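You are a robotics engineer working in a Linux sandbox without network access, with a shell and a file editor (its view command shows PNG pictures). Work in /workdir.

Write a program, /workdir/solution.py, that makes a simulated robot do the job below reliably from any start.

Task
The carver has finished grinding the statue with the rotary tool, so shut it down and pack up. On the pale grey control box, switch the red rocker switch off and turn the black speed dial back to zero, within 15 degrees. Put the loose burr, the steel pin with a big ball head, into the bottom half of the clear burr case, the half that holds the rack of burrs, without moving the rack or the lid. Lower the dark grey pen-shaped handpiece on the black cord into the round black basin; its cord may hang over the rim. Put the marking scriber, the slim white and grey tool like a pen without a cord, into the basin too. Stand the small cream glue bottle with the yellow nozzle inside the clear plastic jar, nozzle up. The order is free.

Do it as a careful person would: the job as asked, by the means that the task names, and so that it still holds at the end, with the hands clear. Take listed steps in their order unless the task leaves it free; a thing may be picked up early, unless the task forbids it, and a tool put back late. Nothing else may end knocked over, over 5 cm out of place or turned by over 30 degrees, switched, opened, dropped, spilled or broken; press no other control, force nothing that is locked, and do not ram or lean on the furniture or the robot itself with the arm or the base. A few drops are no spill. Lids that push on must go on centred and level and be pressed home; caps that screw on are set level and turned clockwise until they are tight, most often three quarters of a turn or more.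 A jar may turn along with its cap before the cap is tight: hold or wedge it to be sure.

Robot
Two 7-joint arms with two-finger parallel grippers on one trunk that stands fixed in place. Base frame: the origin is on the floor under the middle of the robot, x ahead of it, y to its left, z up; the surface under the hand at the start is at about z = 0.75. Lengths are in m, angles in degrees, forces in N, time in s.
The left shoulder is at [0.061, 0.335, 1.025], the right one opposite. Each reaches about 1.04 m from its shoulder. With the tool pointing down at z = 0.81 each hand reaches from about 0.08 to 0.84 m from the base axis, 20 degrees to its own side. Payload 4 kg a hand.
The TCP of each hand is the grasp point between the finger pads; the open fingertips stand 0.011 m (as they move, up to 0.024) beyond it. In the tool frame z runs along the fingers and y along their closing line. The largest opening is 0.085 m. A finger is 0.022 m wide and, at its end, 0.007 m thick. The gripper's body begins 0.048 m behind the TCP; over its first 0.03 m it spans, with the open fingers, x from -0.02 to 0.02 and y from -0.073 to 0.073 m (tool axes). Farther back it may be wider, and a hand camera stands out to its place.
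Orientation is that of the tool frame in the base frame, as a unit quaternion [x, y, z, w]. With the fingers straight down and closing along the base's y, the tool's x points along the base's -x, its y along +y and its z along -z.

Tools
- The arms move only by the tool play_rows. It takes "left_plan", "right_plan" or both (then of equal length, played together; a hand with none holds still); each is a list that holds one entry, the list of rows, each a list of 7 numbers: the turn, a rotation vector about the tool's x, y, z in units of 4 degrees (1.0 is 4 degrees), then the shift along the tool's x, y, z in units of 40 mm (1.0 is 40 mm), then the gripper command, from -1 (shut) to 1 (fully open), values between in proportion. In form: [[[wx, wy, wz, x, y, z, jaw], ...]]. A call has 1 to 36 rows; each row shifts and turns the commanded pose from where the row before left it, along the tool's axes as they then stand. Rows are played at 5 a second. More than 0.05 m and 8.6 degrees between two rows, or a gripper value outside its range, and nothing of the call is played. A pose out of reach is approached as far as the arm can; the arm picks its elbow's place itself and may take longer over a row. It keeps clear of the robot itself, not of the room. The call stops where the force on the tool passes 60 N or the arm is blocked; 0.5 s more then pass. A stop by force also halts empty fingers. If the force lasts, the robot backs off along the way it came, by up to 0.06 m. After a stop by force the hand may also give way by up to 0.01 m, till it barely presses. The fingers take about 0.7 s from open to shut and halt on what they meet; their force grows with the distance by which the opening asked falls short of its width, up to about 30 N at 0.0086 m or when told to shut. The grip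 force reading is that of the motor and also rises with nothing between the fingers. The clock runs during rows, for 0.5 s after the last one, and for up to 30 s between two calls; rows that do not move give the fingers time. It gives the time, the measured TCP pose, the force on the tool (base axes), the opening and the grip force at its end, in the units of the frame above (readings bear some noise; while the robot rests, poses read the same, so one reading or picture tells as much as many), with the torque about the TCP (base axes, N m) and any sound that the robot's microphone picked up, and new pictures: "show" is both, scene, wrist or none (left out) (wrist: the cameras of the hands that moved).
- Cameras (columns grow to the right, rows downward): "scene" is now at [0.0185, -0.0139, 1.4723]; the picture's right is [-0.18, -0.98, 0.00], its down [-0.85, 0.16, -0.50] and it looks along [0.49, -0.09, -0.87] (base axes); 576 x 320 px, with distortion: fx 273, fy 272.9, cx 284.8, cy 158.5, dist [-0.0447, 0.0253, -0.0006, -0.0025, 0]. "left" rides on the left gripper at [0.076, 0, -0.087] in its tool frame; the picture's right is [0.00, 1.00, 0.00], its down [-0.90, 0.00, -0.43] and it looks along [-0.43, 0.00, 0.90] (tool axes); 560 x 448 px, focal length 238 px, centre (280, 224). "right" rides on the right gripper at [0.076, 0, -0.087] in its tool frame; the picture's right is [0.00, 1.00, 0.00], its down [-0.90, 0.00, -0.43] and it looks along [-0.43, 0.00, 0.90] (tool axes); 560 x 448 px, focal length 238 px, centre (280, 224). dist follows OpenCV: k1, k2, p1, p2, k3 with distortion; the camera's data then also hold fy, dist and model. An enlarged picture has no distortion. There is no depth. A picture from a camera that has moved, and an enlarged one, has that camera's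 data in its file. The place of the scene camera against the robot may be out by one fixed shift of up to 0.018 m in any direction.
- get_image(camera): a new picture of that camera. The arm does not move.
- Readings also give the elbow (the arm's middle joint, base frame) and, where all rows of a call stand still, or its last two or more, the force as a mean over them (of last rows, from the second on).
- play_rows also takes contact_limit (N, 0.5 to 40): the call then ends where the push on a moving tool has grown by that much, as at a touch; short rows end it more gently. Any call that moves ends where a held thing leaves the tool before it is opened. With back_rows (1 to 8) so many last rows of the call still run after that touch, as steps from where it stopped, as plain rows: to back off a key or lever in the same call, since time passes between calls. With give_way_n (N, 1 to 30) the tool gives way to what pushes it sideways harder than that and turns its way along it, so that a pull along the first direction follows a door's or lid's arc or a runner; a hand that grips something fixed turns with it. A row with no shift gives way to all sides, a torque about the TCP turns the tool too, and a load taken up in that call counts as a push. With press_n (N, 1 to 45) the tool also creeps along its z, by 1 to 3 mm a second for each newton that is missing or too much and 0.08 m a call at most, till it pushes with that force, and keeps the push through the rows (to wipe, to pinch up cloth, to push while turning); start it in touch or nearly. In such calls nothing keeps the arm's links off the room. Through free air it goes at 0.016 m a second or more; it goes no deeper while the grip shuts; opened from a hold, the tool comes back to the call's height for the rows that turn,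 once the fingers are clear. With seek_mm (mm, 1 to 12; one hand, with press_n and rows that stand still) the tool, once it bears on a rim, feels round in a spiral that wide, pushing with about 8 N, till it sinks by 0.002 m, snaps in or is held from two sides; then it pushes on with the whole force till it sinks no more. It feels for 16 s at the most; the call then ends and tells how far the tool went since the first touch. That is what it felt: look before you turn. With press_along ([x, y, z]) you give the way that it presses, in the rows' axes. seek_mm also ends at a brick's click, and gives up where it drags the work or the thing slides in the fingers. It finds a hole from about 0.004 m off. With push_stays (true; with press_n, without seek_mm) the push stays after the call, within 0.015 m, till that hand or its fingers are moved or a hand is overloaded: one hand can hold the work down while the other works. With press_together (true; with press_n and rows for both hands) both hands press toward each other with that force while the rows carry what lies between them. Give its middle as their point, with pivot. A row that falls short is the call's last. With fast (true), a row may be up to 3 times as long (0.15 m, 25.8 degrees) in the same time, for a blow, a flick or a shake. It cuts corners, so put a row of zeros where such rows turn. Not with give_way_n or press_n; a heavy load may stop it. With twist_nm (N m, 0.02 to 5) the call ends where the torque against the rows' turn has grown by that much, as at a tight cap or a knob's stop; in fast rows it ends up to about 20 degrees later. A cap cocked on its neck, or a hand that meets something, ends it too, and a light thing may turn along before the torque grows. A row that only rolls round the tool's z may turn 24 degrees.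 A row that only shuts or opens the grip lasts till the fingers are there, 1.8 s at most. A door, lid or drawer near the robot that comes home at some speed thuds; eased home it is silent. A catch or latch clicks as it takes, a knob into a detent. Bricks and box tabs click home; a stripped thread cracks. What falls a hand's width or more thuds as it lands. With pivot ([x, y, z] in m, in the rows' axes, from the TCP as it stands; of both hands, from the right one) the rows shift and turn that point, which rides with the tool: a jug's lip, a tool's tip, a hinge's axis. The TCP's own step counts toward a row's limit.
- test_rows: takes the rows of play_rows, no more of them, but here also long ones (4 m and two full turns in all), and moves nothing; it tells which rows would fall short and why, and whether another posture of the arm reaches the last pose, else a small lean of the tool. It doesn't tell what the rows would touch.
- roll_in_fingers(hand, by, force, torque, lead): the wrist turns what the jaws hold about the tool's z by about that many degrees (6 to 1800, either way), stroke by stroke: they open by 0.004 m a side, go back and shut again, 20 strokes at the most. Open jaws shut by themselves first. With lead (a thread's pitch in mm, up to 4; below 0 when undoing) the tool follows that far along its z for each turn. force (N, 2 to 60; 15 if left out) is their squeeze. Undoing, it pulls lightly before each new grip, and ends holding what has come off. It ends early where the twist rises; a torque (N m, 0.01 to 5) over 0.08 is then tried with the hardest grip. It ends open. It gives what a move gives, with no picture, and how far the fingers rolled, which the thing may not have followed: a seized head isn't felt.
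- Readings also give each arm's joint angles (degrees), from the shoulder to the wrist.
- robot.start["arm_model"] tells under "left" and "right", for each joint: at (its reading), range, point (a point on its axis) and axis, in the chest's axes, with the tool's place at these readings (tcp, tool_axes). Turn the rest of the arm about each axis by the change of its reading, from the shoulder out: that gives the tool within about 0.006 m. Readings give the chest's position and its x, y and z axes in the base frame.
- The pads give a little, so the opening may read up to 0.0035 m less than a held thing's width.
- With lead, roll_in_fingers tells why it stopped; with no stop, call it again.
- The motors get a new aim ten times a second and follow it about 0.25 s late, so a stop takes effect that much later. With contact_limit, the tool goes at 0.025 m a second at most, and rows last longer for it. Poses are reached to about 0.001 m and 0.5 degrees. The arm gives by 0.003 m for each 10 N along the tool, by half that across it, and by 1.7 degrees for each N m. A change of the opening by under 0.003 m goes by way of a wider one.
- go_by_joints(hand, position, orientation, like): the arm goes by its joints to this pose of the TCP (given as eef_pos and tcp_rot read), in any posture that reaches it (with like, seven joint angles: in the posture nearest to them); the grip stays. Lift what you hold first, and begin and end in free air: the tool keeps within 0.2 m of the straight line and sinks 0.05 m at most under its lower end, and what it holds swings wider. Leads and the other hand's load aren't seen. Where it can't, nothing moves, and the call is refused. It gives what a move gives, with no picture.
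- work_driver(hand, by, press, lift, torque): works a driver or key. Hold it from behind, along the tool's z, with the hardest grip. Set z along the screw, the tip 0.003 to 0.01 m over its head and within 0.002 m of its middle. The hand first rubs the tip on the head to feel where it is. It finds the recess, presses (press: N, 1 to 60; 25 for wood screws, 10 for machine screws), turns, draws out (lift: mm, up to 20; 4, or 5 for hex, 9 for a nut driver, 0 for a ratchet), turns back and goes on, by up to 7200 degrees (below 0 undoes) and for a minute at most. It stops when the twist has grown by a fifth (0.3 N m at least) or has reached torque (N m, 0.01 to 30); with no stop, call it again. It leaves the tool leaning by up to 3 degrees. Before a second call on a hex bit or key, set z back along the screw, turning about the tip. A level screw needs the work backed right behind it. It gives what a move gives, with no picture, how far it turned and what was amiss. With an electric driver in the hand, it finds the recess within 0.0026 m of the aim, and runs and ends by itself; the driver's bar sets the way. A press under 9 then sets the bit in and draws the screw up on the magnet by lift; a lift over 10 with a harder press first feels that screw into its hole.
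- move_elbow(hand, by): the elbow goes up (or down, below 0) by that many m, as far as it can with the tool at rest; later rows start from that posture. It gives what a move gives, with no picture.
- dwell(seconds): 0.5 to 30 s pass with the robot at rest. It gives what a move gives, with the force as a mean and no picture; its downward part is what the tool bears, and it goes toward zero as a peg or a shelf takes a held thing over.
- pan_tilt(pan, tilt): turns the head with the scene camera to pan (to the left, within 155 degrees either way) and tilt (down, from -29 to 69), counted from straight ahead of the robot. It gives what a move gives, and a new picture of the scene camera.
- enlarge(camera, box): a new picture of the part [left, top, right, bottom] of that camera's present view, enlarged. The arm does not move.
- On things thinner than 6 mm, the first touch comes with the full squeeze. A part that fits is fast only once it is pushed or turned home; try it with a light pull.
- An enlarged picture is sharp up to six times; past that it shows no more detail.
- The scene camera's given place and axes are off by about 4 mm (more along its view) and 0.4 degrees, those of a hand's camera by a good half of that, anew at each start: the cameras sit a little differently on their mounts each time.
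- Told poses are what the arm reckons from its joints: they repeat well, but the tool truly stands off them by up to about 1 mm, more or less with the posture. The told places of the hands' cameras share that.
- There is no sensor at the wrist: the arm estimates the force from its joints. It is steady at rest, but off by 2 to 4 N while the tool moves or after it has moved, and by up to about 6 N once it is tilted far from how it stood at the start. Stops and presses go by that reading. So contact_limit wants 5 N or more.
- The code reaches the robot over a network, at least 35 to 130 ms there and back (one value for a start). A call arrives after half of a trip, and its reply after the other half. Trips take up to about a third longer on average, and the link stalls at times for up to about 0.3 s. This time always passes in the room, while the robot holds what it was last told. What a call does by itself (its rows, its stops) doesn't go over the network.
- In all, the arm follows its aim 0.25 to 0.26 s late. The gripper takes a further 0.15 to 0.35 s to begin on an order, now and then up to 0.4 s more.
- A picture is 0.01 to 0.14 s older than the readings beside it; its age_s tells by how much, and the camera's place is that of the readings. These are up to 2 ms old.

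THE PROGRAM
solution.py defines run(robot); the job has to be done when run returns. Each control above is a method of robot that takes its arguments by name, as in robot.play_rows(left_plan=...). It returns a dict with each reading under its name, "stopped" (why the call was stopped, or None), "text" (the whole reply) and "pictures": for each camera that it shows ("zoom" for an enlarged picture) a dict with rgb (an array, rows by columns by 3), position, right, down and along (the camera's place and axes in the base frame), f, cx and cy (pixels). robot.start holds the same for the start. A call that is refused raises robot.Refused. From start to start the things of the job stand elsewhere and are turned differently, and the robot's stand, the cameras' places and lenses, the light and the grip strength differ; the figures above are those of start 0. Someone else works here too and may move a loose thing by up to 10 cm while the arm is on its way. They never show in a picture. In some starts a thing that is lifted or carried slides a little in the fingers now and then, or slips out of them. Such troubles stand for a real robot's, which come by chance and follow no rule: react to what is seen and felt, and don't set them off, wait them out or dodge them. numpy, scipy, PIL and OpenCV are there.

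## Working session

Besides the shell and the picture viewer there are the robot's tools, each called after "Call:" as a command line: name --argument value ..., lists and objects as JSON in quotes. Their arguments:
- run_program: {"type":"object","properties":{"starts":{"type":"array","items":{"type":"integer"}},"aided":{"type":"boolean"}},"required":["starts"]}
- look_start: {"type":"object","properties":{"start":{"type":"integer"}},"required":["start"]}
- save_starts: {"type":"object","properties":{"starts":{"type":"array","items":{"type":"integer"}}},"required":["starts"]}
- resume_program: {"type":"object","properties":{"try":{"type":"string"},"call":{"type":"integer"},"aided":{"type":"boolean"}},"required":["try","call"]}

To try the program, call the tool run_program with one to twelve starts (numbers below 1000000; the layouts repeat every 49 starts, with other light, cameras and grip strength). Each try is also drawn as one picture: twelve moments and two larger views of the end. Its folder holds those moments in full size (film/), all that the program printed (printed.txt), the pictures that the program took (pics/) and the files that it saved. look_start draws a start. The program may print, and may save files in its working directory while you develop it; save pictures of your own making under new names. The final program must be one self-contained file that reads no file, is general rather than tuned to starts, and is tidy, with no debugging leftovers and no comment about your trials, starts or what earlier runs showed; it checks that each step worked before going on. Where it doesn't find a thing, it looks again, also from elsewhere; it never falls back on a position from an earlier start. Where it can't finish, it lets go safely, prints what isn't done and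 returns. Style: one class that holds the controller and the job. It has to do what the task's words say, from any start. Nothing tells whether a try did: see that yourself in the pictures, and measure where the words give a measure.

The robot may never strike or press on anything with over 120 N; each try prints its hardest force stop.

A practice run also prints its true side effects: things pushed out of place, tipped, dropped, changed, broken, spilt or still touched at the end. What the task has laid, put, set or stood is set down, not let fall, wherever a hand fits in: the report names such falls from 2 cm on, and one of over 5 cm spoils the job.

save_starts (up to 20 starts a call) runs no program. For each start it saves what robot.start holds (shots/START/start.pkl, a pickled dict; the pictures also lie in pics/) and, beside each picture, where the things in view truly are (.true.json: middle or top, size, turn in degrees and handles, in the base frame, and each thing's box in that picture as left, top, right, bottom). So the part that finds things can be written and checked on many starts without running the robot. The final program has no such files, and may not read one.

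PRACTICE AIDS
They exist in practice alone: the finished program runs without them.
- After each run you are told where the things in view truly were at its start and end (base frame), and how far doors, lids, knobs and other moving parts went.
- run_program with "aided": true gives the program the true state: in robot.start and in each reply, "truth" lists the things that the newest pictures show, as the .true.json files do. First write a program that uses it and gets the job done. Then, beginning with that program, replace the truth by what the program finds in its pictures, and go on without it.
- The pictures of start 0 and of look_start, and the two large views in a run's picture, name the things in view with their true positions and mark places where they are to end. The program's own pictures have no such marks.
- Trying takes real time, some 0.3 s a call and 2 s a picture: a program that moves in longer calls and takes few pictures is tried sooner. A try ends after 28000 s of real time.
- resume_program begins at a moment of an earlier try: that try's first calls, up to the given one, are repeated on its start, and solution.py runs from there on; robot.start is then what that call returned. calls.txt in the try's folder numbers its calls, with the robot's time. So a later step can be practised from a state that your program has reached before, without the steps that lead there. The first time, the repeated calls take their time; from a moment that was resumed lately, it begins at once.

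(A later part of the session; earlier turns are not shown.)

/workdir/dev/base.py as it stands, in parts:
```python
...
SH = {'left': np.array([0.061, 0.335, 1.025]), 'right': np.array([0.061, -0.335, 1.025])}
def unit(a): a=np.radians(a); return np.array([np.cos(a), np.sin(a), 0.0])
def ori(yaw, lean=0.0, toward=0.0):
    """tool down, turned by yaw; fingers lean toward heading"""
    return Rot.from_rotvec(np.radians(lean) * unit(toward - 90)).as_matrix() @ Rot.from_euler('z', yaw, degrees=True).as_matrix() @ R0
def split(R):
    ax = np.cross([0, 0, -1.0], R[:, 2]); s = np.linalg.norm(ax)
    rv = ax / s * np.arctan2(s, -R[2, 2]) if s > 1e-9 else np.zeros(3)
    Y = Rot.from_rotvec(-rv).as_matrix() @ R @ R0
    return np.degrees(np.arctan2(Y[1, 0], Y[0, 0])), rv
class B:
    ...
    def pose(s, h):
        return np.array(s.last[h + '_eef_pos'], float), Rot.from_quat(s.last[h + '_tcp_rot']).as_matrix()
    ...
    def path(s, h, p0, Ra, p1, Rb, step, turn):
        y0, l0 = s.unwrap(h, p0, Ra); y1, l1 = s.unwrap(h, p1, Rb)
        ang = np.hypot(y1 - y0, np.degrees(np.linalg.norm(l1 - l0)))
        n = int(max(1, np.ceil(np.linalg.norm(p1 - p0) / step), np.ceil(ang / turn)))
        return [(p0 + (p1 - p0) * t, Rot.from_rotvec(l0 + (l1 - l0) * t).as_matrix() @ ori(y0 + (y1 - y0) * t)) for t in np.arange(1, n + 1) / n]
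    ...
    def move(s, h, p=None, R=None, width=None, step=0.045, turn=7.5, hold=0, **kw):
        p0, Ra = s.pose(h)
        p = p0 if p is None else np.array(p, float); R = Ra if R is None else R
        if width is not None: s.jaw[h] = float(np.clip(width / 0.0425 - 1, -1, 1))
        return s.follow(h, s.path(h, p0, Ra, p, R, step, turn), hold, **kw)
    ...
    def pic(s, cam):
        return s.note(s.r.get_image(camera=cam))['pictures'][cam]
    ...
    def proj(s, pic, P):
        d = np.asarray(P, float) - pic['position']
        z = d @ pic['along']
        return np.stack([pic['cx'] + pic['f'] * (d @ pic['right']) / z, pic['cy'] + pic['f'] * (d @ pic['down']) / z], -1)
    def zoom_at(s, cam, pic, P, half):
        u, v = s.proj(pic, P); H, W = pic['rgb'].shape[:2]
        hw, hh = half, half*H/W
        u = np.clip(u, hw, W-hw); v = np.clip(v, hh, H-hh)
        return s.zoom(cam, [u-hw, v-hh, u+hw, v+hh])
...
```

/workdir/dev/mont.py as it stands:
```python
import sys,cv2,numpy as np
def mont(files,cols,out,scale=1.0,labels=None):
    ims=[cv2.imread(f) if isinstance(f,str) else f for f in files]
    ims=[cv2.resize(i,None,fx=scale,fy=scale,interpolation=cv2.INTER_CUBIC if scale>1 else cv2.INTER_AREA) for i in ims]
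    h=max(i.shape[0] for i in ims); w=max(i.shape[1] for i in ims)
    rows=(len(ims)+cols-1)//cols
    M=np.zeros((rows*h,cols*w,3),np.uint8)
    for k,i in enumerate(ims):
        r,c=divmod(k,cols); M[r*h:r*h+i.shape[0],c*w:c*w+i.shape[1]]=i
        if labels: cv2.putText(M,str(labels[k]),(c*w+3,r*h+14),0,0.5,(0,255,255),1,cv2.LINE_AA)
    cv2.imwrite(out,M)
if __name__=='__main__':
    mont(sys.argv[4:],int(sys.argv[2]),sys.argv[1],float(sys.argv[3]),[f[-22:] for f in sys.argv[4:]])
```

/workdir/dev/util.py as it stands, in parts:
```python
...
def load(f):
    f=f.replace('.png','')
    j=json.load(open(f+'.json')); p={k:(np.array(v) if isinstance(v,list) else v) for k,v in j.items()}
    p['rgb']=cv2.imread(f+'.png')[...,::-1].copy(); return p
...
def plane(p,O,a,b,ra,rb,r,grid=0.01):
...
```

```bash
cd /workdir; python3 - <<'E'
import sys; sys.path.insert(0,'/workdir/dev')
from util import *
d=sorted(glob.glob('runs/*'))[-1]
R=sorted(glob.glob(d+'/pics/*_right.png')); Z=sorted(glob.glob(d+'/pics/*_zoom.png'))
g=lambda im:(255*(im/255.)**0.55).astype('u1')
ims=[g(plane(load(R[1]),[0.34,-0.01,0.822],[0,-1,0],[1,0,0],(-.13,.13),(-.12,.12),0.0005,0.02)),g(plane(load(R[1]),[0.34,-0.01,0.754],[0,-1,0],[1,0,0],(-.13,.13),(-.12,.12),0.0005,0.02)),Z[0]]
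mont(ims,3,'view/a.png')
E
```

```text
(no output)
```

View /workdir/view/a.png

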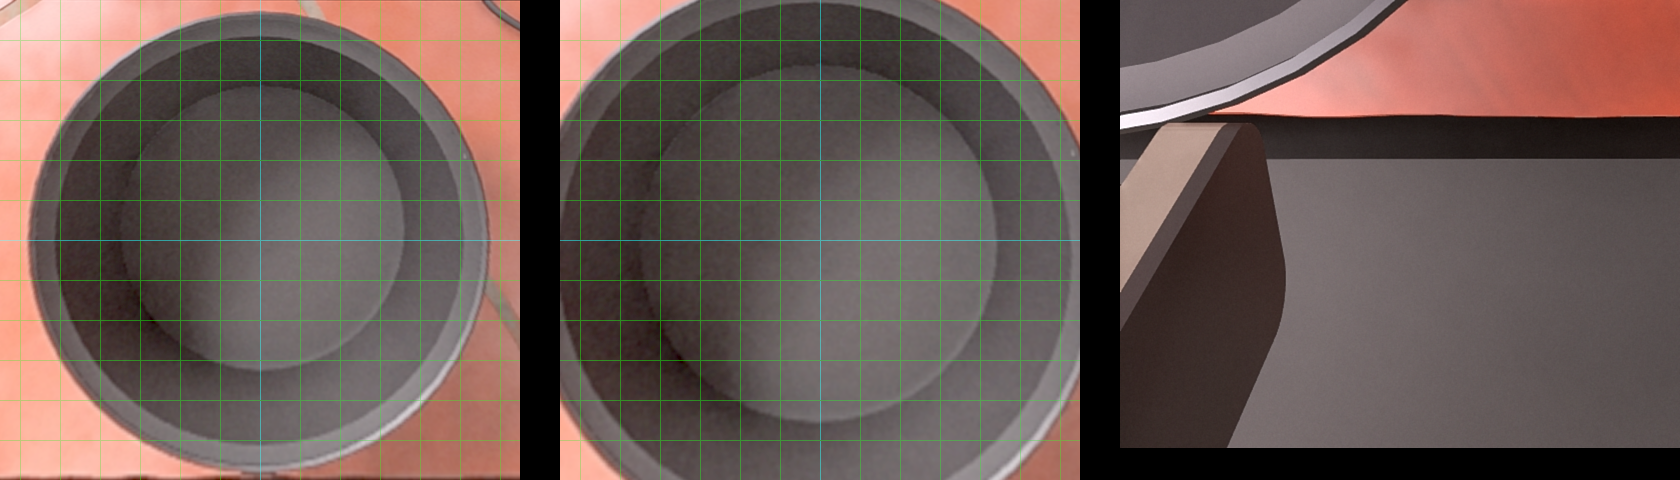

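```bash
cd /workdir; for r in 004 005 006 007 008; do d=$(ls -d runs/${r}*); echo $d $(stat -c %y $d/solution.py $d/pics/000_scene.png $d/film.png | cut -c12-19); done; stat -c '%y %n' solution.py runs/008_start0/pics/*.png runs/008_start0/film/* | cut -c12-19,36- | head -12
```

```text
runs/004_start0 11:55:17 00:00:00 00:00:00
runs/005_start0 12:02:20 00:00:00 00:00:00
runs/006_start0 12:06:50 00:00:00 00:00:00
runs/007_start0 12:12:29 00:00:00 00:00:00
runs/008_start0 12:28:00 00:00:00 00:00:00
12:26:34 solution.py
00:00:00 runs/008_start0/pics/000_left.png
00:00:00 runs/008_start0/pics/000_right.png
00:00:00 runs/008_start0/pics/000_scene.png
00:00:00 runs/008_start0/pics/039_right.png
00:00:00 runs/008_start0/pics/042_right.png
00:00:00 runs/008_start0/pics/043_zoom.png
00:00:00 runs/008_start0/pics/044_zoom.png
00:00:00 runs/008_start0/film/00_0s.png
00:00:00 runs/008_start0/film/01_5s.png
00:00:00 runs/008_start0/film/02_11s.png
00:00:00 runs/008_start0/film/03_16s.png
```

```bash
cd /workdir; python3 - <<'E'
import sys; sys.path.insert(0,'/workdir/dev')
from util import *
ims=[]
for i in range(0,24):
    for h in ('left','right'):
        p=load(f'shots/{i}/pics/000_{h}'); im=p['rgb'][...,::-1]
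        ims.append(np.hstack([im[250:300,160:210],im[250:300,350:400]]))
mont(ims,8,'view/a.png',2)
E
```

```text
(no output)
```

View /workdir/view/a.png

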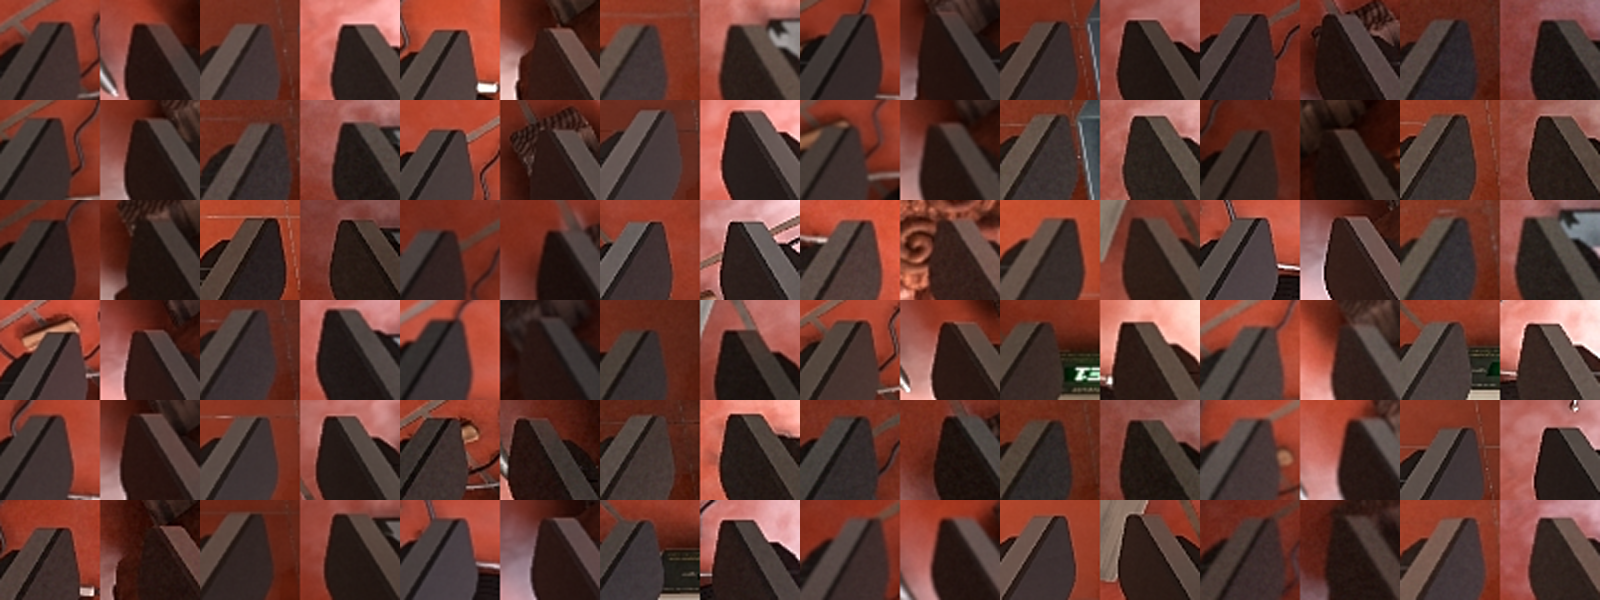

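```bash
cd /workdir; cat dev/base.py > solution.py; cat >> solution.py <<'E'
import time, copy
UP=np.array([0,0,1.0])
def run(robot):
    t0=time.time()
    b = B(robot); T = b.T; out=[]
    def pos(n):
        t=T[n]; return np.array(t.get('centre',t.get('top')))
    def shoot(h,tag,names):
        q=b.pic(h); P,R=b.pose(h); zs={}
        for n,half in names:
            if n not in T: continue
            c=pos(n); d=(c-q['position'])@q['along']; u,v=b.proj(q,c)
            if 0<u<560 and 0<v<400: zs[n]=b.zoom_at(h,q,c,np.clip(half*q['f']/d,47,275))
        out.append(dict(tag=tag,hand=h,pic=q,zooms=zs,P=P,R=R,width=b.last[h+'_grip_width'],truth=copy.deepcopy(T)))
        b.p(tag,round(time.time()-t0))
    def hover(h,G,yaw,back,width,lean=0,toward=0):
        R=ori(yaw,lean,toward); P=G-back*R[:,2]
        v=P-0.31*R[:,2]-SH[h]
        if np.linalg.norm(v)<0.265: P[2]+=np.sqrt(0.265**2-v[0]**2-v[1]**2)-v[2]
        b.move(h,P,R,width=width,hold=1)
    near=lambda a:(a-90)%180+90
    b.move('right',[0.36,-0.25,1.05],ori(180)); shoot('right','A',[('round burr',0.05),('burr case_top',0.14)])
    b.move('right',[0.66,-0.28,1.03],ori(180,25,0)); shoot('right','B',[('speed dial',0.14)])
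    hover('right',pos('round burr'),180,0.11,0.018); shoot('right','hburr',[('round burr',0.05)])
    cy=T['burr case_top']['yaw']
    hover('right',pos('burr case_top')+0.017*unit(cy+90),near(cy),0.12,0.003,15,cy-90); shoot('right','hcase',[('burr case_top',0.12)])
    b.move('left',[0.38,0.28,1.08],ori(180)); shoot('left','C',[('glue bottle',0.07),('plastic jar',0.08)])
    b.move('left',[0.6,0.22,1.06],ori(180,10,0)); shoot('left','D',[('rotary handpiece',0.13),('marking scriber',0.12)])
    hover('left',pos('marking scriber')-0.032*unit(98),98,0.15,0.045); shoot('left','hscr',[])
    hover('left',pos('black rubber basin_top'),130,0.16,0.028); shoot('left','hbasin',[])
    hover('left',pos('plastic jar'),180,0.16,0.018); shoot('left','hjar',[('plastic jar',0.08)])
    hover('left',pos('glue bottle'),180,0.14,0.04); shoot('left','hglue',[('glue bottle',0.07)])
    pickle.dump(out,open('data.pkl','wb'))
E
```

```text
(no output)
```

Call:
run_program --starts '[1,2,4,7,18,27,40,45]' --aided true

```text
start 1: the program ran to its end; ended at 32 s after 31 calls; force stops 0; side effects: none; picture: runs/009_start1/film.png
truly, at the start (base frame, m): power switch middle [0.739, -0.266, 0.842], turned to 14.0 degrees (shut -14.0, open 14.0); speed dial middle [0.799, -0.3, 0.853], turned to 150.0 degrees (shut 0.0, open 270.0); round burr middle [0.386, -0.34, 0.753], turned -90.0 degrees; burr case top [0.265, -0.246, 0.754], turned -66.0 degrees; rotary handpiece middle [0.676, 0.281, 0.763], turned 126.0 degrees; black rubber basin top [0.34, 0.04, 0.754], turned -90.0 degrees; marking scriber middle [0.506, 0.263, 0.759], turned 98.0 degrees; glue bottle middle [0.23, 0.259, 0.799], turned -179.0 degrees; plastic jar top [0.4, 0.32, 0.753],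 turned -90.0 degrees; plastic jar middle [0.4, 0.32, 0.797], turned -90.0 degrees; collet ring middle [0.676, 0.281, 0.763], turned to -0.0 degrees (shut 0.0, open 60.0); black rubber basin middle [0.34, 0.04, 0.786], turned -90.0 degrees; rough prop block middle [0.689, 0.486, 0.772], turned -149.0 degrees; whetstone soaking trough middle [0.56, -0.625, 0.777], turned 0.0 degrees; small lead plug middle [0.755, 0.082, 0.753], turned 82.0 degrees; needle burr middle [0.277, -0.294, 0.781], turned -67.0 degrees
truly, at the end (base frame, m): power switch middle [0.739, -0.266, 0.842], turned to 14.0 degrees (shut -14.0, open 14.0); speed dial middle [0.799, -0.3, 0.853], turned to 150.0 degrees (shut 0.0, open 270.0); round burr middle [0.386, -0.34, 0.753], turned -90.0 degrees; burr case top [0.265, -0.246, 0.754], turned -66.0 degrees; rotary handpiece middle [0.676, 0.281, 0.763], turned 126.0 degrees; black rubber basin top [0.34, 0.04, 0.754], turned -90.0 degrees; marking scriber middle [0.506, 0.263, 0.759], turned 98.0 degrees; glue bottle middle [0.23, 0.259, 0.799], turned -179.0 degrees; plastic jar top [0.4, 0.32, 0.753], turned -90.0 degrees; drum burr middle [0.261, -0.257, 0.781], turned -66.0 degrees; cone burr middle [0.255, -0.247, 0.777], turned -66.0 degrees; ball burr middle [0.261, -0.263, 0.776], turned -66.0 degrees; cone burr middle [0.244, -0.22, 0.781], turned -66.0 degrees; needle burr middle [0.254, -0.241, 0.781], turned -66.0 degrees; drum burr middle [0.247, -0.231, 0.777], turned -66.0 degrees; flame burr middle [0.27, -0.278, 0.781], turned -67.0 degrees
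truly, parts that move: power switch turns from -14 (shut) to 14 (open) degrees: 14 at the start, 14 to 14 on the way, 14 at the end; speed dial turns from 0 (shut) to 270 (open) degrees: 150 at the start, 150 to 150 on the way, 150 at the end; collet ring turns from 0 (shut) to 60 (open) degrees: -0 at the start, -0 to -0 on the way, -0 at the end; burr rack turns from 0 (shut) to 75 (open) degrees: 72.1 at the start, 72.1 to 72.1 on the way, 72.1 at the end; burr case lid turns from 0 (shut) to 180 (open) degrees: 180 at the start, 180 to 180 on the way, 180 at the end; direction switch slides from 0 (shut) to 16 (open) mm: 0 at the start, 0 to 0 on the way, 0 at the end

start 2: the program ran to its end; ended at 31 s after 31 calls; force stops 0; side effects: none; picture: runs/009_start2/film.png
truly, at the start (base frame, m): power switch middle [0.739, -0.316, 0.842], turned to 14.0 degrees (shut -14.0, open 14.0); speed dial middle [0.799, -0.35, 0.853], turned to 150.0 degrees (shut 0.0, open 270.0); round burr middle [0.386, -0.39, 0.753], turned -90.0 degrees; burr case top [0.345, -0.241, 0.754], turned 84.0 degrees; rotary handpiece middle [0.676, 0.231, 0.763], turned 126.0 degrees; black rubber basin top [0.34, -0.01, 0.754], turned -90.0 degrees; marking scriber middle [0.506, 0.213, 0.759], turned 98.0 degrees; glue bottle middle [0.381, 0.354, 0.799], turned -121.0 degrees; plastic jar top [0.4, 0.27, 0.753], turned -90.0 degrees; plastic jar middle [0.4, 0.27, 0.797], turned -90.0 degrees; black rubber basin middle [0.34, -0.01, 0.786], turned -90.0 degrees; whetstone soaking trough middle [0.56, -0.675, 0.777], turned 0.0 degrees; drum burr middle [0.35, -0.291, 0.781], turned 82.0 degrees; collet ring middle [0.676, 0.231, 0.763], turned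 to -0.0 degrees (shut 0.0, open 60.0); large whetstone middle [0.58, -0.58, 0.764], turned -10.0 degrees
truly, at the end (base frame, m): speed dial middle [0.799, -0.35, 0.853], turned to 150.0 degrees (shut 0.0, open 270.0); round burr middle [0.386, -0.39, 0.753], turned -90.0 degrees; burr case top [0.345, -0.241, 0.754], turned 84.0 degrees; rotary handpiece middle [0.676, 0.231, 0.763], turned 126.0 degrees; black rubber basin top [0.34, -0.01, 0.754], turned -90.0 degrees; marking scriber middle [0.506, 0.213, 0.759], turned 98.0 degrees; glue bottle middle [0.381, 0.354, 0.799], turned -121.0 degrees; plastic jar top [0.4, 0.27, 0.753], turned -90.0 degrees; drum burr middle [0.356, -0.234, 0.781], turned 82.0 degrees; cone burr middle [0.352, -0.273, 0.781], turned 84.0 degrees; drum burr middle [0.354, -0.263, 0.777], turned 83.0 degrees; ball burr middle [0.358, -0.228, 0.776], turned 80.0 degrees; drum burr middle [0.35, -0.291, 0.781], turned 82.0 degrees; ball burr middle [0.361, -0.199, 0.779], turned 80.0 degrees; ball burr middle [0.351, -0.285, 0.779], turned 82.0 degrees; drum burr middle [0.361, -0.205, 0.776], turned 81.0 degrees
truly, parts that move: power switch turns from -14 (shut) to 14 (open) degrees: 14 at the start, 14 to 14 on the way, 14 at the end; speed dial turns from 0 (shut) to 270 (open) degrees: 150 at the start, 150 to 150 on the way, 150 at the end; collet ring turns from 0 (shut) to 60 (open) degrees: -0 at the start, -0 to -0 on the way, -0 at the end; burr rack turns from 0 (shut) to 75 (open) degrees: 75 at the start, 75 to 75 on the way, 75 at the end; burr case lid turns from 0 (shut) to 180 (open) degrees: 175.8 at the start, 175.8 to 175.8 on the way, 175.8 at the end; direction switch slides from 0 (shut) to 16 (open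) mm: 0 at the start, 0 to 0 on the way, 0 at the end

start 4: the program ran to its end; ended at 30 s after 31 calls; force stops 0; side effects: none; picture: runs/009_start4/film.png
truly, at the start (base frame, m): power switch middle [0.739, -0.266, 0.842], turned to 14.0 degrees (shut -14.0, open 14.0); speed dial middle [0.799, -0.3, 0.853], turned to 150.0 degrees (shut 0.0, open 270.0); round burr middle [0.386, -0.34, 0.753], turned -90.0 degrees; burr case top [0.224, -0.191, 0.754], turned -85.0 degrees; rotary handpiece middle [0.676, 0.281, 0.763], turned 126.0 degrees; black rubber basin top [0.34, 0.04, 0.754], turned -90.0 degrees; marking scriber middle [0.506, 0.263, 0.759], turned 98.0 degrees; glue bottle middle [0.313, 0.232, 0.799], turned 26.0 degrees; plastic jar top [0.4, 0.32, 0.753], turned -90.0 degrees; plastic jar middle [0.4, 0.32, 0.797], turned -90.0 degrees; black rubber basin middle [0.34, 0.04, 0.786], turned -90.0 degrees; whetstone soaking trough middle [0.56, -0.625, 0.777], turned 0.0 degrees; large whetstone middle [0.58, -0.53, 0.764], turned -10.0 degrees; collet ring middle [0.676, 0.281, 0.763], turned to -0.0 degrees (shut 0.0, open 60.0)
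truly, at the end (base frame, m): speed dial middle [0.799, -0.3, 0.853], turned to 150.0 degrees (shut 0.0, open 270.0); burr case top [0.224, -0.191, 0.754], turned -85.0 degrees; rotary handpiece middle [0.676, 0.281, 0.763], turned 126.0 degrees; black rubber basin top [0.34, 0.04, 0.754], turned -90.0 degrees; marking scriber middle [0.506, 0.263, 0.759], turned 98.0 degrees; glue bottle middle [0.313, 0.232, 0.799], turned 26.0 degrees; plastic jar top [0.4, 0.32, 0.753], turned -90.0 degrees; drum burr middle [0.216, -0.2, 0.781], turned -85.0 degrees; cone burr middle [0.214, -0.189, 0.777], turned -85.0 degrees; cone burr middle [0.212, -0.16, 0.781], turned -85.0 degrees; ball burr middle [0.215, -0.206, 0.776], turned -85.0 degrees; ball burr middle [0.212, -0.178, 0.776], turned -85.0 degrees; needle burr middle [0.214, -0.183, 0.781], turned -85.0 degrees; drum burr middle [0.212, -0.172, 0.777], turned -85.0 degrees; flame burr middle [0.218, -0.224, 0.781], turned -85.0 degrees; ball burr middle [0.219, -0.235, 0.779], turned -85.0 degrees
truly, parts that move: power switch turns from -14 (shut) to 14 (open) degrees: 14 at the start, 14 to 14 on the way, 14 at the end; speed dial turns from 0 (shut) to 270 (open) degrees: 150 at the start, 150 to 150 on the way, 150 at the end; collet ring turns from 0 (shut) to 60 (open) degrees: -0 at the start, -0 to -0 on the way, -0 at the end; burr rack turns from 0 (shut) to 75 (open) degrees: 72.1 at the start, 72.1 to 72.1 on the way, 72.1 at the end; burr case lid turns from 0 (shut) to 180 (open) degrees: 180 at the start, 180 to 180 on the way, 180 at the end; direction switch slides from 0 (shut) to 16 (open) mm: 0 at the start, 0 to 0 on the way, 0 at the end

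start 7: the program ran to its end; ended at 31 s after 31 calls; force stops 0; side effects: none; picture: runs/009_start7/film.png
truly, at the start (base frame, m): power switch middle [0.789, -0.266, 0.842], turned to 14.0 degrees (shut -14.0, open 14.0); speed dial middle [0.849, -0.3, 0.853], turned to 150.0 degrees (shut 0.0, open 270.0); round burr middle [0.436, -0.34, 0.753], turned -90.0 degrees; burr case top [0.332, -0.177, 0.754], turned -57.0 degrees; rotary handpiece middle [0.726, 0.281, 0.763], turned 126.0 degrees; black rubber basin top [0.39, 0.04, 0.754], turned -90.0 degrees; marking scriber middle [0.556, 0.263, 0.759], turned 98.0 degrees; glue bottle middle [0.323, 0.492, 0.799], turned -85.0 degrees; plastic jar top [0.45, 0.32, 0.753], turned -90.0 degrees; plastic jar middle [0.45, 0.32, 0.797], turned -90.0 degrees; black rubber basin middle [0.39, 0.04, 0.786], turned -90.0 degrees; collet ring middle [0.726, 0.281, 0.763], turned to -0.0 degrees (shut 0.0, open 60.0); whetstone soaking trough middle [0.61, -0.625, 0.777], turned 0.0 degrees
truly, at the end (base frame, m): burr case top [0.332, -0.177, 0.754], turned -57.0 degrees; rotary handpiece middle [0.726, 0.281, 0.763], turned 126.0 degrees; black rubber basin top [0.39, 0.04, 0.754], turned -90.0 degrees; marking scriber middle [0.556, 0.263, 0.759], turned 98.0 degrees; glue bottle middle [0.323, 0.492, 0.799], turned -85.0 degrees; plastic jar top [0.45, 0.32, 0.753], turned -90.0 degrees; drum burr middle [0.329, -0.188, 0.781], turned -57.0 degrees; cone burr middle [0.322, -0.179, 0.777], turned -57.0 degrees; cone burr middle [0.307, -0.154, 0.781], turned -57.0 degrees; ball burr middle [0.315, -0.17, 0.776], turned -57.0 degrees; needle burr middle [0.32, -0.174, 0.781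], turned -57.0 degrees; ball burr middle [0.331, -0.194, 0.776], turned -57.0 degrees; drum burr middle [0.312, -0.165, 0.777], turned -57.0 degrees; flame burr middle [0.342, -0.208, 0.781], turned -57.0 degrees; ball burr middle [0.347, -0.218, 0.779], turned -57.0 degrees; drum burr middle [0.298, -0.14, 0.781], turned -57.0 degrees
truly, parts that move: power switch turns from -14 (shut) to 14 (open) degrees: 14 at the start, 14 to 14 on the way, 14 at the end; speed dial turns from 0 (shut) to 270 (open) degrees: 150 at the start, 150 to 150 on the way, 150 at the end; collet ring turns from 0 (shut) to 60 (open) degrees: -0 at the start, -0 to -0 on the way, -0 at the end; burr rack turns from 0 (shut) to 75 (open) degrees: 72.1 at the start, 72.1 to 72.1 on the way, 72.1 at the end; burr case lid turns from 0 (shut) to 180 (open) degrees: 180 at the start, 180 to 180 on the way, 180 at the end; direction switch slides from 0 (shut) to 16 (open) mm: 0 at the start, 0 to 0 on the way, 0 at the end

start 18: the program ran to its end; ended at 30 s after 31 calls; force stops 0; side effects: none; picture: runs/009_start18/film.png
truly, at the start (base frame, m): power switch middle [0.789, -0.266, 0.842], turned to 14.0 degrees (shut -14.0, open 14.0); speed dial middle [0.849, -0.3, 0.853], turned to 150.0 degrees (shut 0.0, open 270.0); round burr middle [0.436, -0.34, 0.753], turned -90.0 degrees; burr case top [0.342, -0.284, 0.754], turned -95.0 degrees; rotary handpiece middle [0.726, 0.281, 0.763], turned 126.0 degrees; black rubber basin top [0.39, 0.04, 0.754], turned -90.0 degrees; marking scriber middle [0.556, 0.263, 0.759], turned 98.0 degrees; glue bottle middle [0.438, 0.447, 0.799], turned 164.0 degrees; plastic jar top [0.45, 0.32, 0.753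], turned -90.0 degrees; plastic jar middle [0.45, 0.32, 0.797], turned -90.0 degrees; black rubber basin middle [0.39, 0.04, 0.786], turned -90.0 degrees; ball burr middle [0.329, -0.327, 0.779], turned -95.0 degrees; drum burr middle [0.328, -0.321, 0.776], turned -95.0 degrees; flame burr middle [0.331, -0.315, 0.781], turned -95.0 degrees; drum burr middle [0.333, -0.292, 0.781], turned -95.0 degrees; needle burr middle [0.334, -0.275, 0.781], turned -95.0 degrees
truly, at the end (base frame, m): power switch middle [0.789, -0.266, 0.842], turned to 14.0 degrees (shut -14.0, open 14.0); speed dial middle [0.849, -0.3, 0.853], turned to 150.0 degrees (shut 0.0, open 270.0); round burr middle [0.436, -0.34, 0.753], turned -90.0 degrees; burr case top [0.342, -0.284, 0.754], turned -95.0 degrees; rotary handpiece middle [0.726, 0.281, 0.763], turned 126.0 degrees; black rubber basin top [0.39, 0.04, 0.754], turned -90.0 degrees; marking scriber middle [0.556, 0.263, 0.759], turned 98.0 degrees; glue bottle middle [0.438, 0.447, 0.799], turned 164.0 degrees; plastic jar top [0.45, 0.32, 0.753], turned -90.0 degrees; drum burr middle [0.333, -0.292, 0.781], turned -95.0 degrees; cone burr middle [0.336, -0.252, 0.781], turned -95.0 degrees; ball burr middle [0.333, -0.269, 0.776], turned -95.0 degrees; flame burr middle [0.332, -0.286, 0.777], turned -95.0 degrees; needle burr middle [0.334, -0.275, 0.781], turned -95.0 degrees; drum burr middle [0.334, -0.263, 0.777], turned -95.0 degrees; flame burr middle [0.331, -0.315, 0.781], turned -95.0 degrees
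truly, parts that move: power switch turns from -14 (shut) to 14 (open) degrees: 14 at the start, 14 to 14 on the way, 14 at the end; speed dial turns from 0 (shut) to 270 (open) degrees: 150 at the start, 150 to 150 on the way, 150 at the end; burr rack turns from 0 (shut) to 75 (open) degrees: 72.1 at the start, 72.1 to 72.1 on the way, 72.1 at the end; burr case lid turns from 0 (shut) to 180 (open) degrees: 180 at the start, 180 to 180 on the way, 180 at the end; direction switch slides from 0 (shut) to 16 (open) mm: 0 at the start, 0 to 0 on the way, 0 at the end

start 27: the program ran to its end; ended at 32 s after 31 calls; force stops 0; side effects: none; picture: runs/009_start27/film.png
truly, at the start (base frame, m): power switch middle [0.739, -0.216, 0.842], turned to 14.0 degrees (shut -14.0, open 14.0); speed dial middle [0.799, -0.25, 0.853], turned to 150.0 degrees (shut 0.0, open 270.0); round burr middle [0.386, -0.29, 0.753], turned -90.0 degrees; burr case top [0.248, -0.107, 0.754], turned -120.0 degrees; rotary handpiece middle [0.677, 0.331, 0.763], turned 126.0 degrees; black rubber basin top [0.34, 0.09, 0.754], turned -90.0 degrees; marking scriber middle [0.506, 0.313, 0.759], turned 98.0 degrees; glue bottle middle [0.23, 0.377, 0.799], turned -33.0 degrees; plastic jar top [0.4, 0.37, 0.753], turned -90.0 degrees; plastic jar middle [0.4, 0.37, 0.797], turned -90.0 degrees; black rubber basin middle [0.34, 0.09, 0.786], turned -90.0 degrees; drum burr middle [0.265, -0.06, 0.781], turned -119.0 degrees; cone burr middle [0.256, -0.075, 0.781], turned -119.0 degrees; ball burr middle [0.261, -0.064, 0.778], turned -119.0 degrees; drum burr middle [0.249, -0.084, 0.777], turned -120.0 degrees; drum burr middle [0.236, -0.11, 0.781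], turned -120.0 degrees
truly, at the end (base frame, m): power switch middle [0.739, -0.216, 0.842], turned to 14.0 degrees (shut -14.0, open 14.0); speed dial middle [0.799, -0.25, 0.853], turned to 150.0 degrees (shut 0.0, open 270.0); round burr middle [0.386, -0.29, 0.753], turned -90.0 degrees; burr case top [0.248, -0.107, 0.754], turned -120.0 degrees; rotary handpiece middle [0.677, 0.331, 0.763], turned 126.0 degrees; black rubber basin top [0.34, 0.09, 0.754], turned -90.0 degrees; marking scriber middle [0.506, 0.313, 0.759], turned 98.0 degrees; glue bottle middle [0.23, 0.377, 0.799], turned -33.0 degrees; drum burr middle [0.236, -0.11, 0.781], turned -120.0 degrees; cone burr middle [0.241, -0.099, 0.777], turned -120.0 degrees; cone burr middle [0.256, -0.075, 0.781], turned -119.0 degrees; ball burr middle [0.246, -0.089, 0.776], turned -120.0 degrees; flame burr middle [0.238, -0.104, 0.777], turned -120.0 degrees; needle burr middle [0.245, -0.095, 0.781], turned -120.0 degrees; drum burr middle [0.249, -0.084, 0.777], turned -120.0 degrees; flame burr middle [0.225, -0.13, 0.781], turned -120.0 degrees
truly, parts that move: power switch turns from -14 (shut) to 14 (open) degrees: 14 at the start, 14 to 14 on the way, 14 at the end; speed dial turns from 0 (shut) to 270 (open) degrees: 150 at the start, 150 to 150 on the way, 150 at the end; direction switch slides from 0 (shut) to 16 (open) mm: 0 at the start, 0 to 0 on the way, 0 at the end

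start 40: the program ran to its end; ended at 31 s after 31 calls; force stops 0; side effects: none; picture: runs/009_start40/film.png
truly, at the start (base frame, m): speed dial middle [0.899, -0.3, 0.853], turned to 150.0 degrees (shut 0.0, open 270.0); round burr middle [0.486, -0.34, 0.753], turned -90.0 degrees; burr case top [0.332, -0.216, 0.754], turned 77.0 degrees; rotary handpiece middle [0.776, 0.281, 0.763], turned 126.0 degrees; black rubber basin top [0.44, 0.04, 0.754], turned -90.0 degrees; marking scriber middle [0.606, 0.263, 0.759], turned 98.0 degrees; glue bottle middle [0.32, 0.34, 0.799], turned -82.0 degrees; plastic jar top [0.5, 0.32, 0.753], turned -90.0 degrees; plastic jar middle [0.5, 0.32, 0.797], turned -90.0 degrees; whetstone soaking trough middle [0.66, -0.625, 0.777], turned 0.0 degrees; black rubber basin middle [0.44, 0.04, 0.786], turned -90.0 degrees; large whetstone middle [0.68, -0.53, 0.764], turned -10.0 degrees
truly, at the end (base frame, m): speed dial middle [0.899, -0.3, 0.853], turned to 150.0 degrees (shut 0.0, open 270.0); round burr middle [0.486, -0.34, 0.753], turned -90.0 degrees; burr case top [0.332, -0.216, 0.754], turned 77.0 degrees; rotary handpiece middle [0.776, 0.281, 0.763], turned 126.0 degrees; black rubber basin top [0.44, 0.04, 0.754], turned -90.0 degrees; marking scriber middle [0.606, 0.263, 0.759], turned 98.0 degrees; glue bottle middle [0.32, 0.34, 0.799], turned -82.0 degrees; plastic jar top [0.5, 0.32, 0.753], turned -90.0 degrees; drum burr middle [0.342, -0.209, 0.781], turned 77.0 degrees; cone burr middle [0.333, -0.249, 0.781], turned 77.0 degrees; flame burr middle [0.347, -0.186, 0.781], turned 77.0 degrees; ball burr middle [0.345, -0.204, 0.776], turned 77.0 degrees; drum burr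 middle [0.337, -0.238, 0.777], turned 77.0 degrees; ball burr middle [0.35, -0.175, 0.779], turned 77.0 degrees; ball burr middle [0.332, -0.26, 0.778], turned 77.0 degrees; drum burr middle [0.35, -0.181, 0.776], turned 77.0 degrees
truly, parts that move: speed dial turns from 0 (shut) to 270 (open) degrees: 150 at the start, 150 to 150 on the way, 150 at the end; burr rack turns from 0 (shut) to 75 (open) degrees: 72.1 at the start, 72.1 to 72.1 on the way, 72.1 at the end; burr case lid turns from 0 (shut) to 180 (open) degrees: 180 at the start, 180 to 180 on the way, 180 at the end; power switch turns from -14 (shut) to 14 (open) degrees: 14 at the start, 14 to 14 on the way, 14 at the end; direction switch slides from 0 (shut) to 16 (open) mm: 0 at the start, 0 to 0 on the way, 0 at the end

start 45: the program ran to its end; ended at 30 s after 31 calls; force stops 0; side effects: none; picture: runs/009_start45/film.png
truly, at the start (base frame, m): power switch middle [0.739, -0.266, 0.842], turned to 14.0 degrees (shut -14.0, open 14.0); speed dial middle [0.799, -0.3, 0.853], turned to 150.0 degrees (shut 0.0, open 270.0); round burr middle [0.386, -0.34, 0.753], turned -90.0 degrees; burr case top [0.241, -0.194, 0.754], turned 108.0 degrees; rotary handpiece middle [0.676, 0.281, 0.763], turned 126.0 degrees; black rubber basin top [0.34, 0.04, 0.754], turned -90.0 degrees; marking scriber middle [0.506, 0.263, 0.759], turned 98.0 degrees; glue bottle middle [0.308, 0.335, 0.799], turned -135.0 degrees; plastic jar top [0.4, 0.32, 0.753], turned -90.0 degrees; plastic jar middle [0.4, 0.32, 0.797], turned -90.0 degrees; collet ring middle [0.676, 0.281, 0.763], turned to -0.0 degrees (shut 0.0, open 60.0); black rubber basin middle [0.34, 0.04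, 0.786], turned -90.0 degrees; rough prop block middle [0.689, 0.486, 0.772], turned -149.0 degrees; whetstone soaking trough middle [0.56, -0.625, 0.777], turned 0.0 degrees; large whetstone middle [0.58, -0.53, 0.764], turned -10.0 degrees; small lead plug middle [0.755, 0.081, 0.753], turned 82.0 degrees
truly, at the end (base frame, m): power switch middle [0.739, -0.266, 0.842], turned to 14.0 degrees (shut -14.0, open 14.0); speed dial middle [0.799, -0.3, 0.853], turned to 150.0 degrees (shut 0.0, open 270.0); round burr middle [0.386, -0.34, 0.753], turned -90.0 degrees; burr case top [0.241, -0.194, 0.754], turned 108.0 degrees; rotary handpiece middle [0.676, 0.281, 0.763], turned 126.0 degrees; black rubber basin top [0.34, 0.04, 0.754], turned -90.0 degrees; marking scriber middle [0.506, 0.263, 0.759], turned 98.0 degrees; glue bottle middle [0.308, 0.335, 0.799], turned -135.0 degrees; plastic jar top [0.4, 0.32, 0.753], turned -90.0 degrees; plastic jar middle [0.4, 0.32, 0.797], turned -90.0 degrees; drum burr middle [0.246, -0.183, 0.781], turned 108.0 degrees; flame burr middle [0.239, -0.161, 0.781], turned 108.0 degrees; drum burr middle [0.264, -0.239, 0.781], turned 108.0 degrees; burr rack middle [0.255, -0.19, 0.765], turned to 72.1 degrees (shut 0.0, open 75.0); burr case middle [0.241, -0.194, 0.756], turned 108.0 degrees; burr case lid middle [0.315, -0.171, 0.753], turned to 180.0 degrees (shut 0.0, open 180.0)
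truly, parts that move: power switch turns from -14 (shut) to 14 (open) degrees: 14 at the start, 14 to 14 on the way, 14 at the end; speed dial turns from 0 (shut) to 270 (open) degrees: 150 at the start, 150 to 150 on the way, 150 at the end; collet ring turns from 0 (shut) to 60 (open) degrees: -0 at the start, -0 to -0 on the way, -0 at the end; burr rack turns from 0 (shut) to 75 (open) degrees: 72.1 at the start, 72.1 to 72.1 on the way, 72.1 at the end; burr case lid turns from 0 (shut) to 180 (open) degrees: 180 at the start, 180 to 180 on the way, 180 at the end; direction switch slides from 0 (shut) to 16 (open) mm: 0 at the start, 0 to 0 on the way, 0 at the end
```

```bash
cd /workdir; ls runs; for d in runs/*; do [ -f $d/data.pkl ] && tail -1 $d/log.txt; done
```

```text
004_start0
005_start0
006_start0
007_start0
008_start0
009_start1
009_start18
009_start2
009_start27
009_start4
009_start40
009_start45
009_start7
hglue 94
hglue 84
hglue 90
hglue 89
hglue 89
hglue 89
hglue 90
hglue 91
```

```bash
cd /workdir; python3 - <<'E'
import sys; sys.path.insert(0,'/workdir/dev')
from util import *
D={int(d.split('start')[1]):pickle.load(open(d+'/data.pkl','rb')) for d in glob.glob('runs/009_*')}
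ims=[]
for s in (2,4,40):
    for e in D[s]:
        if e['tag'] in('A','B','C','D','hcase'): ims.append(e['pic']['rgb'][:380,:,::-1])
mont(ims,5,'view/a.png',0.68)
ims=[]
for s in sorted(D):
    for e in D[s]:
        for n,z in e['zooms'].items():
            if e['tag'] in 'ACD' : ims.append(z['rgb'][...,::-1])
mont(ims,12,'view/b.png',0.28)
E
```

```text
(no output)
```

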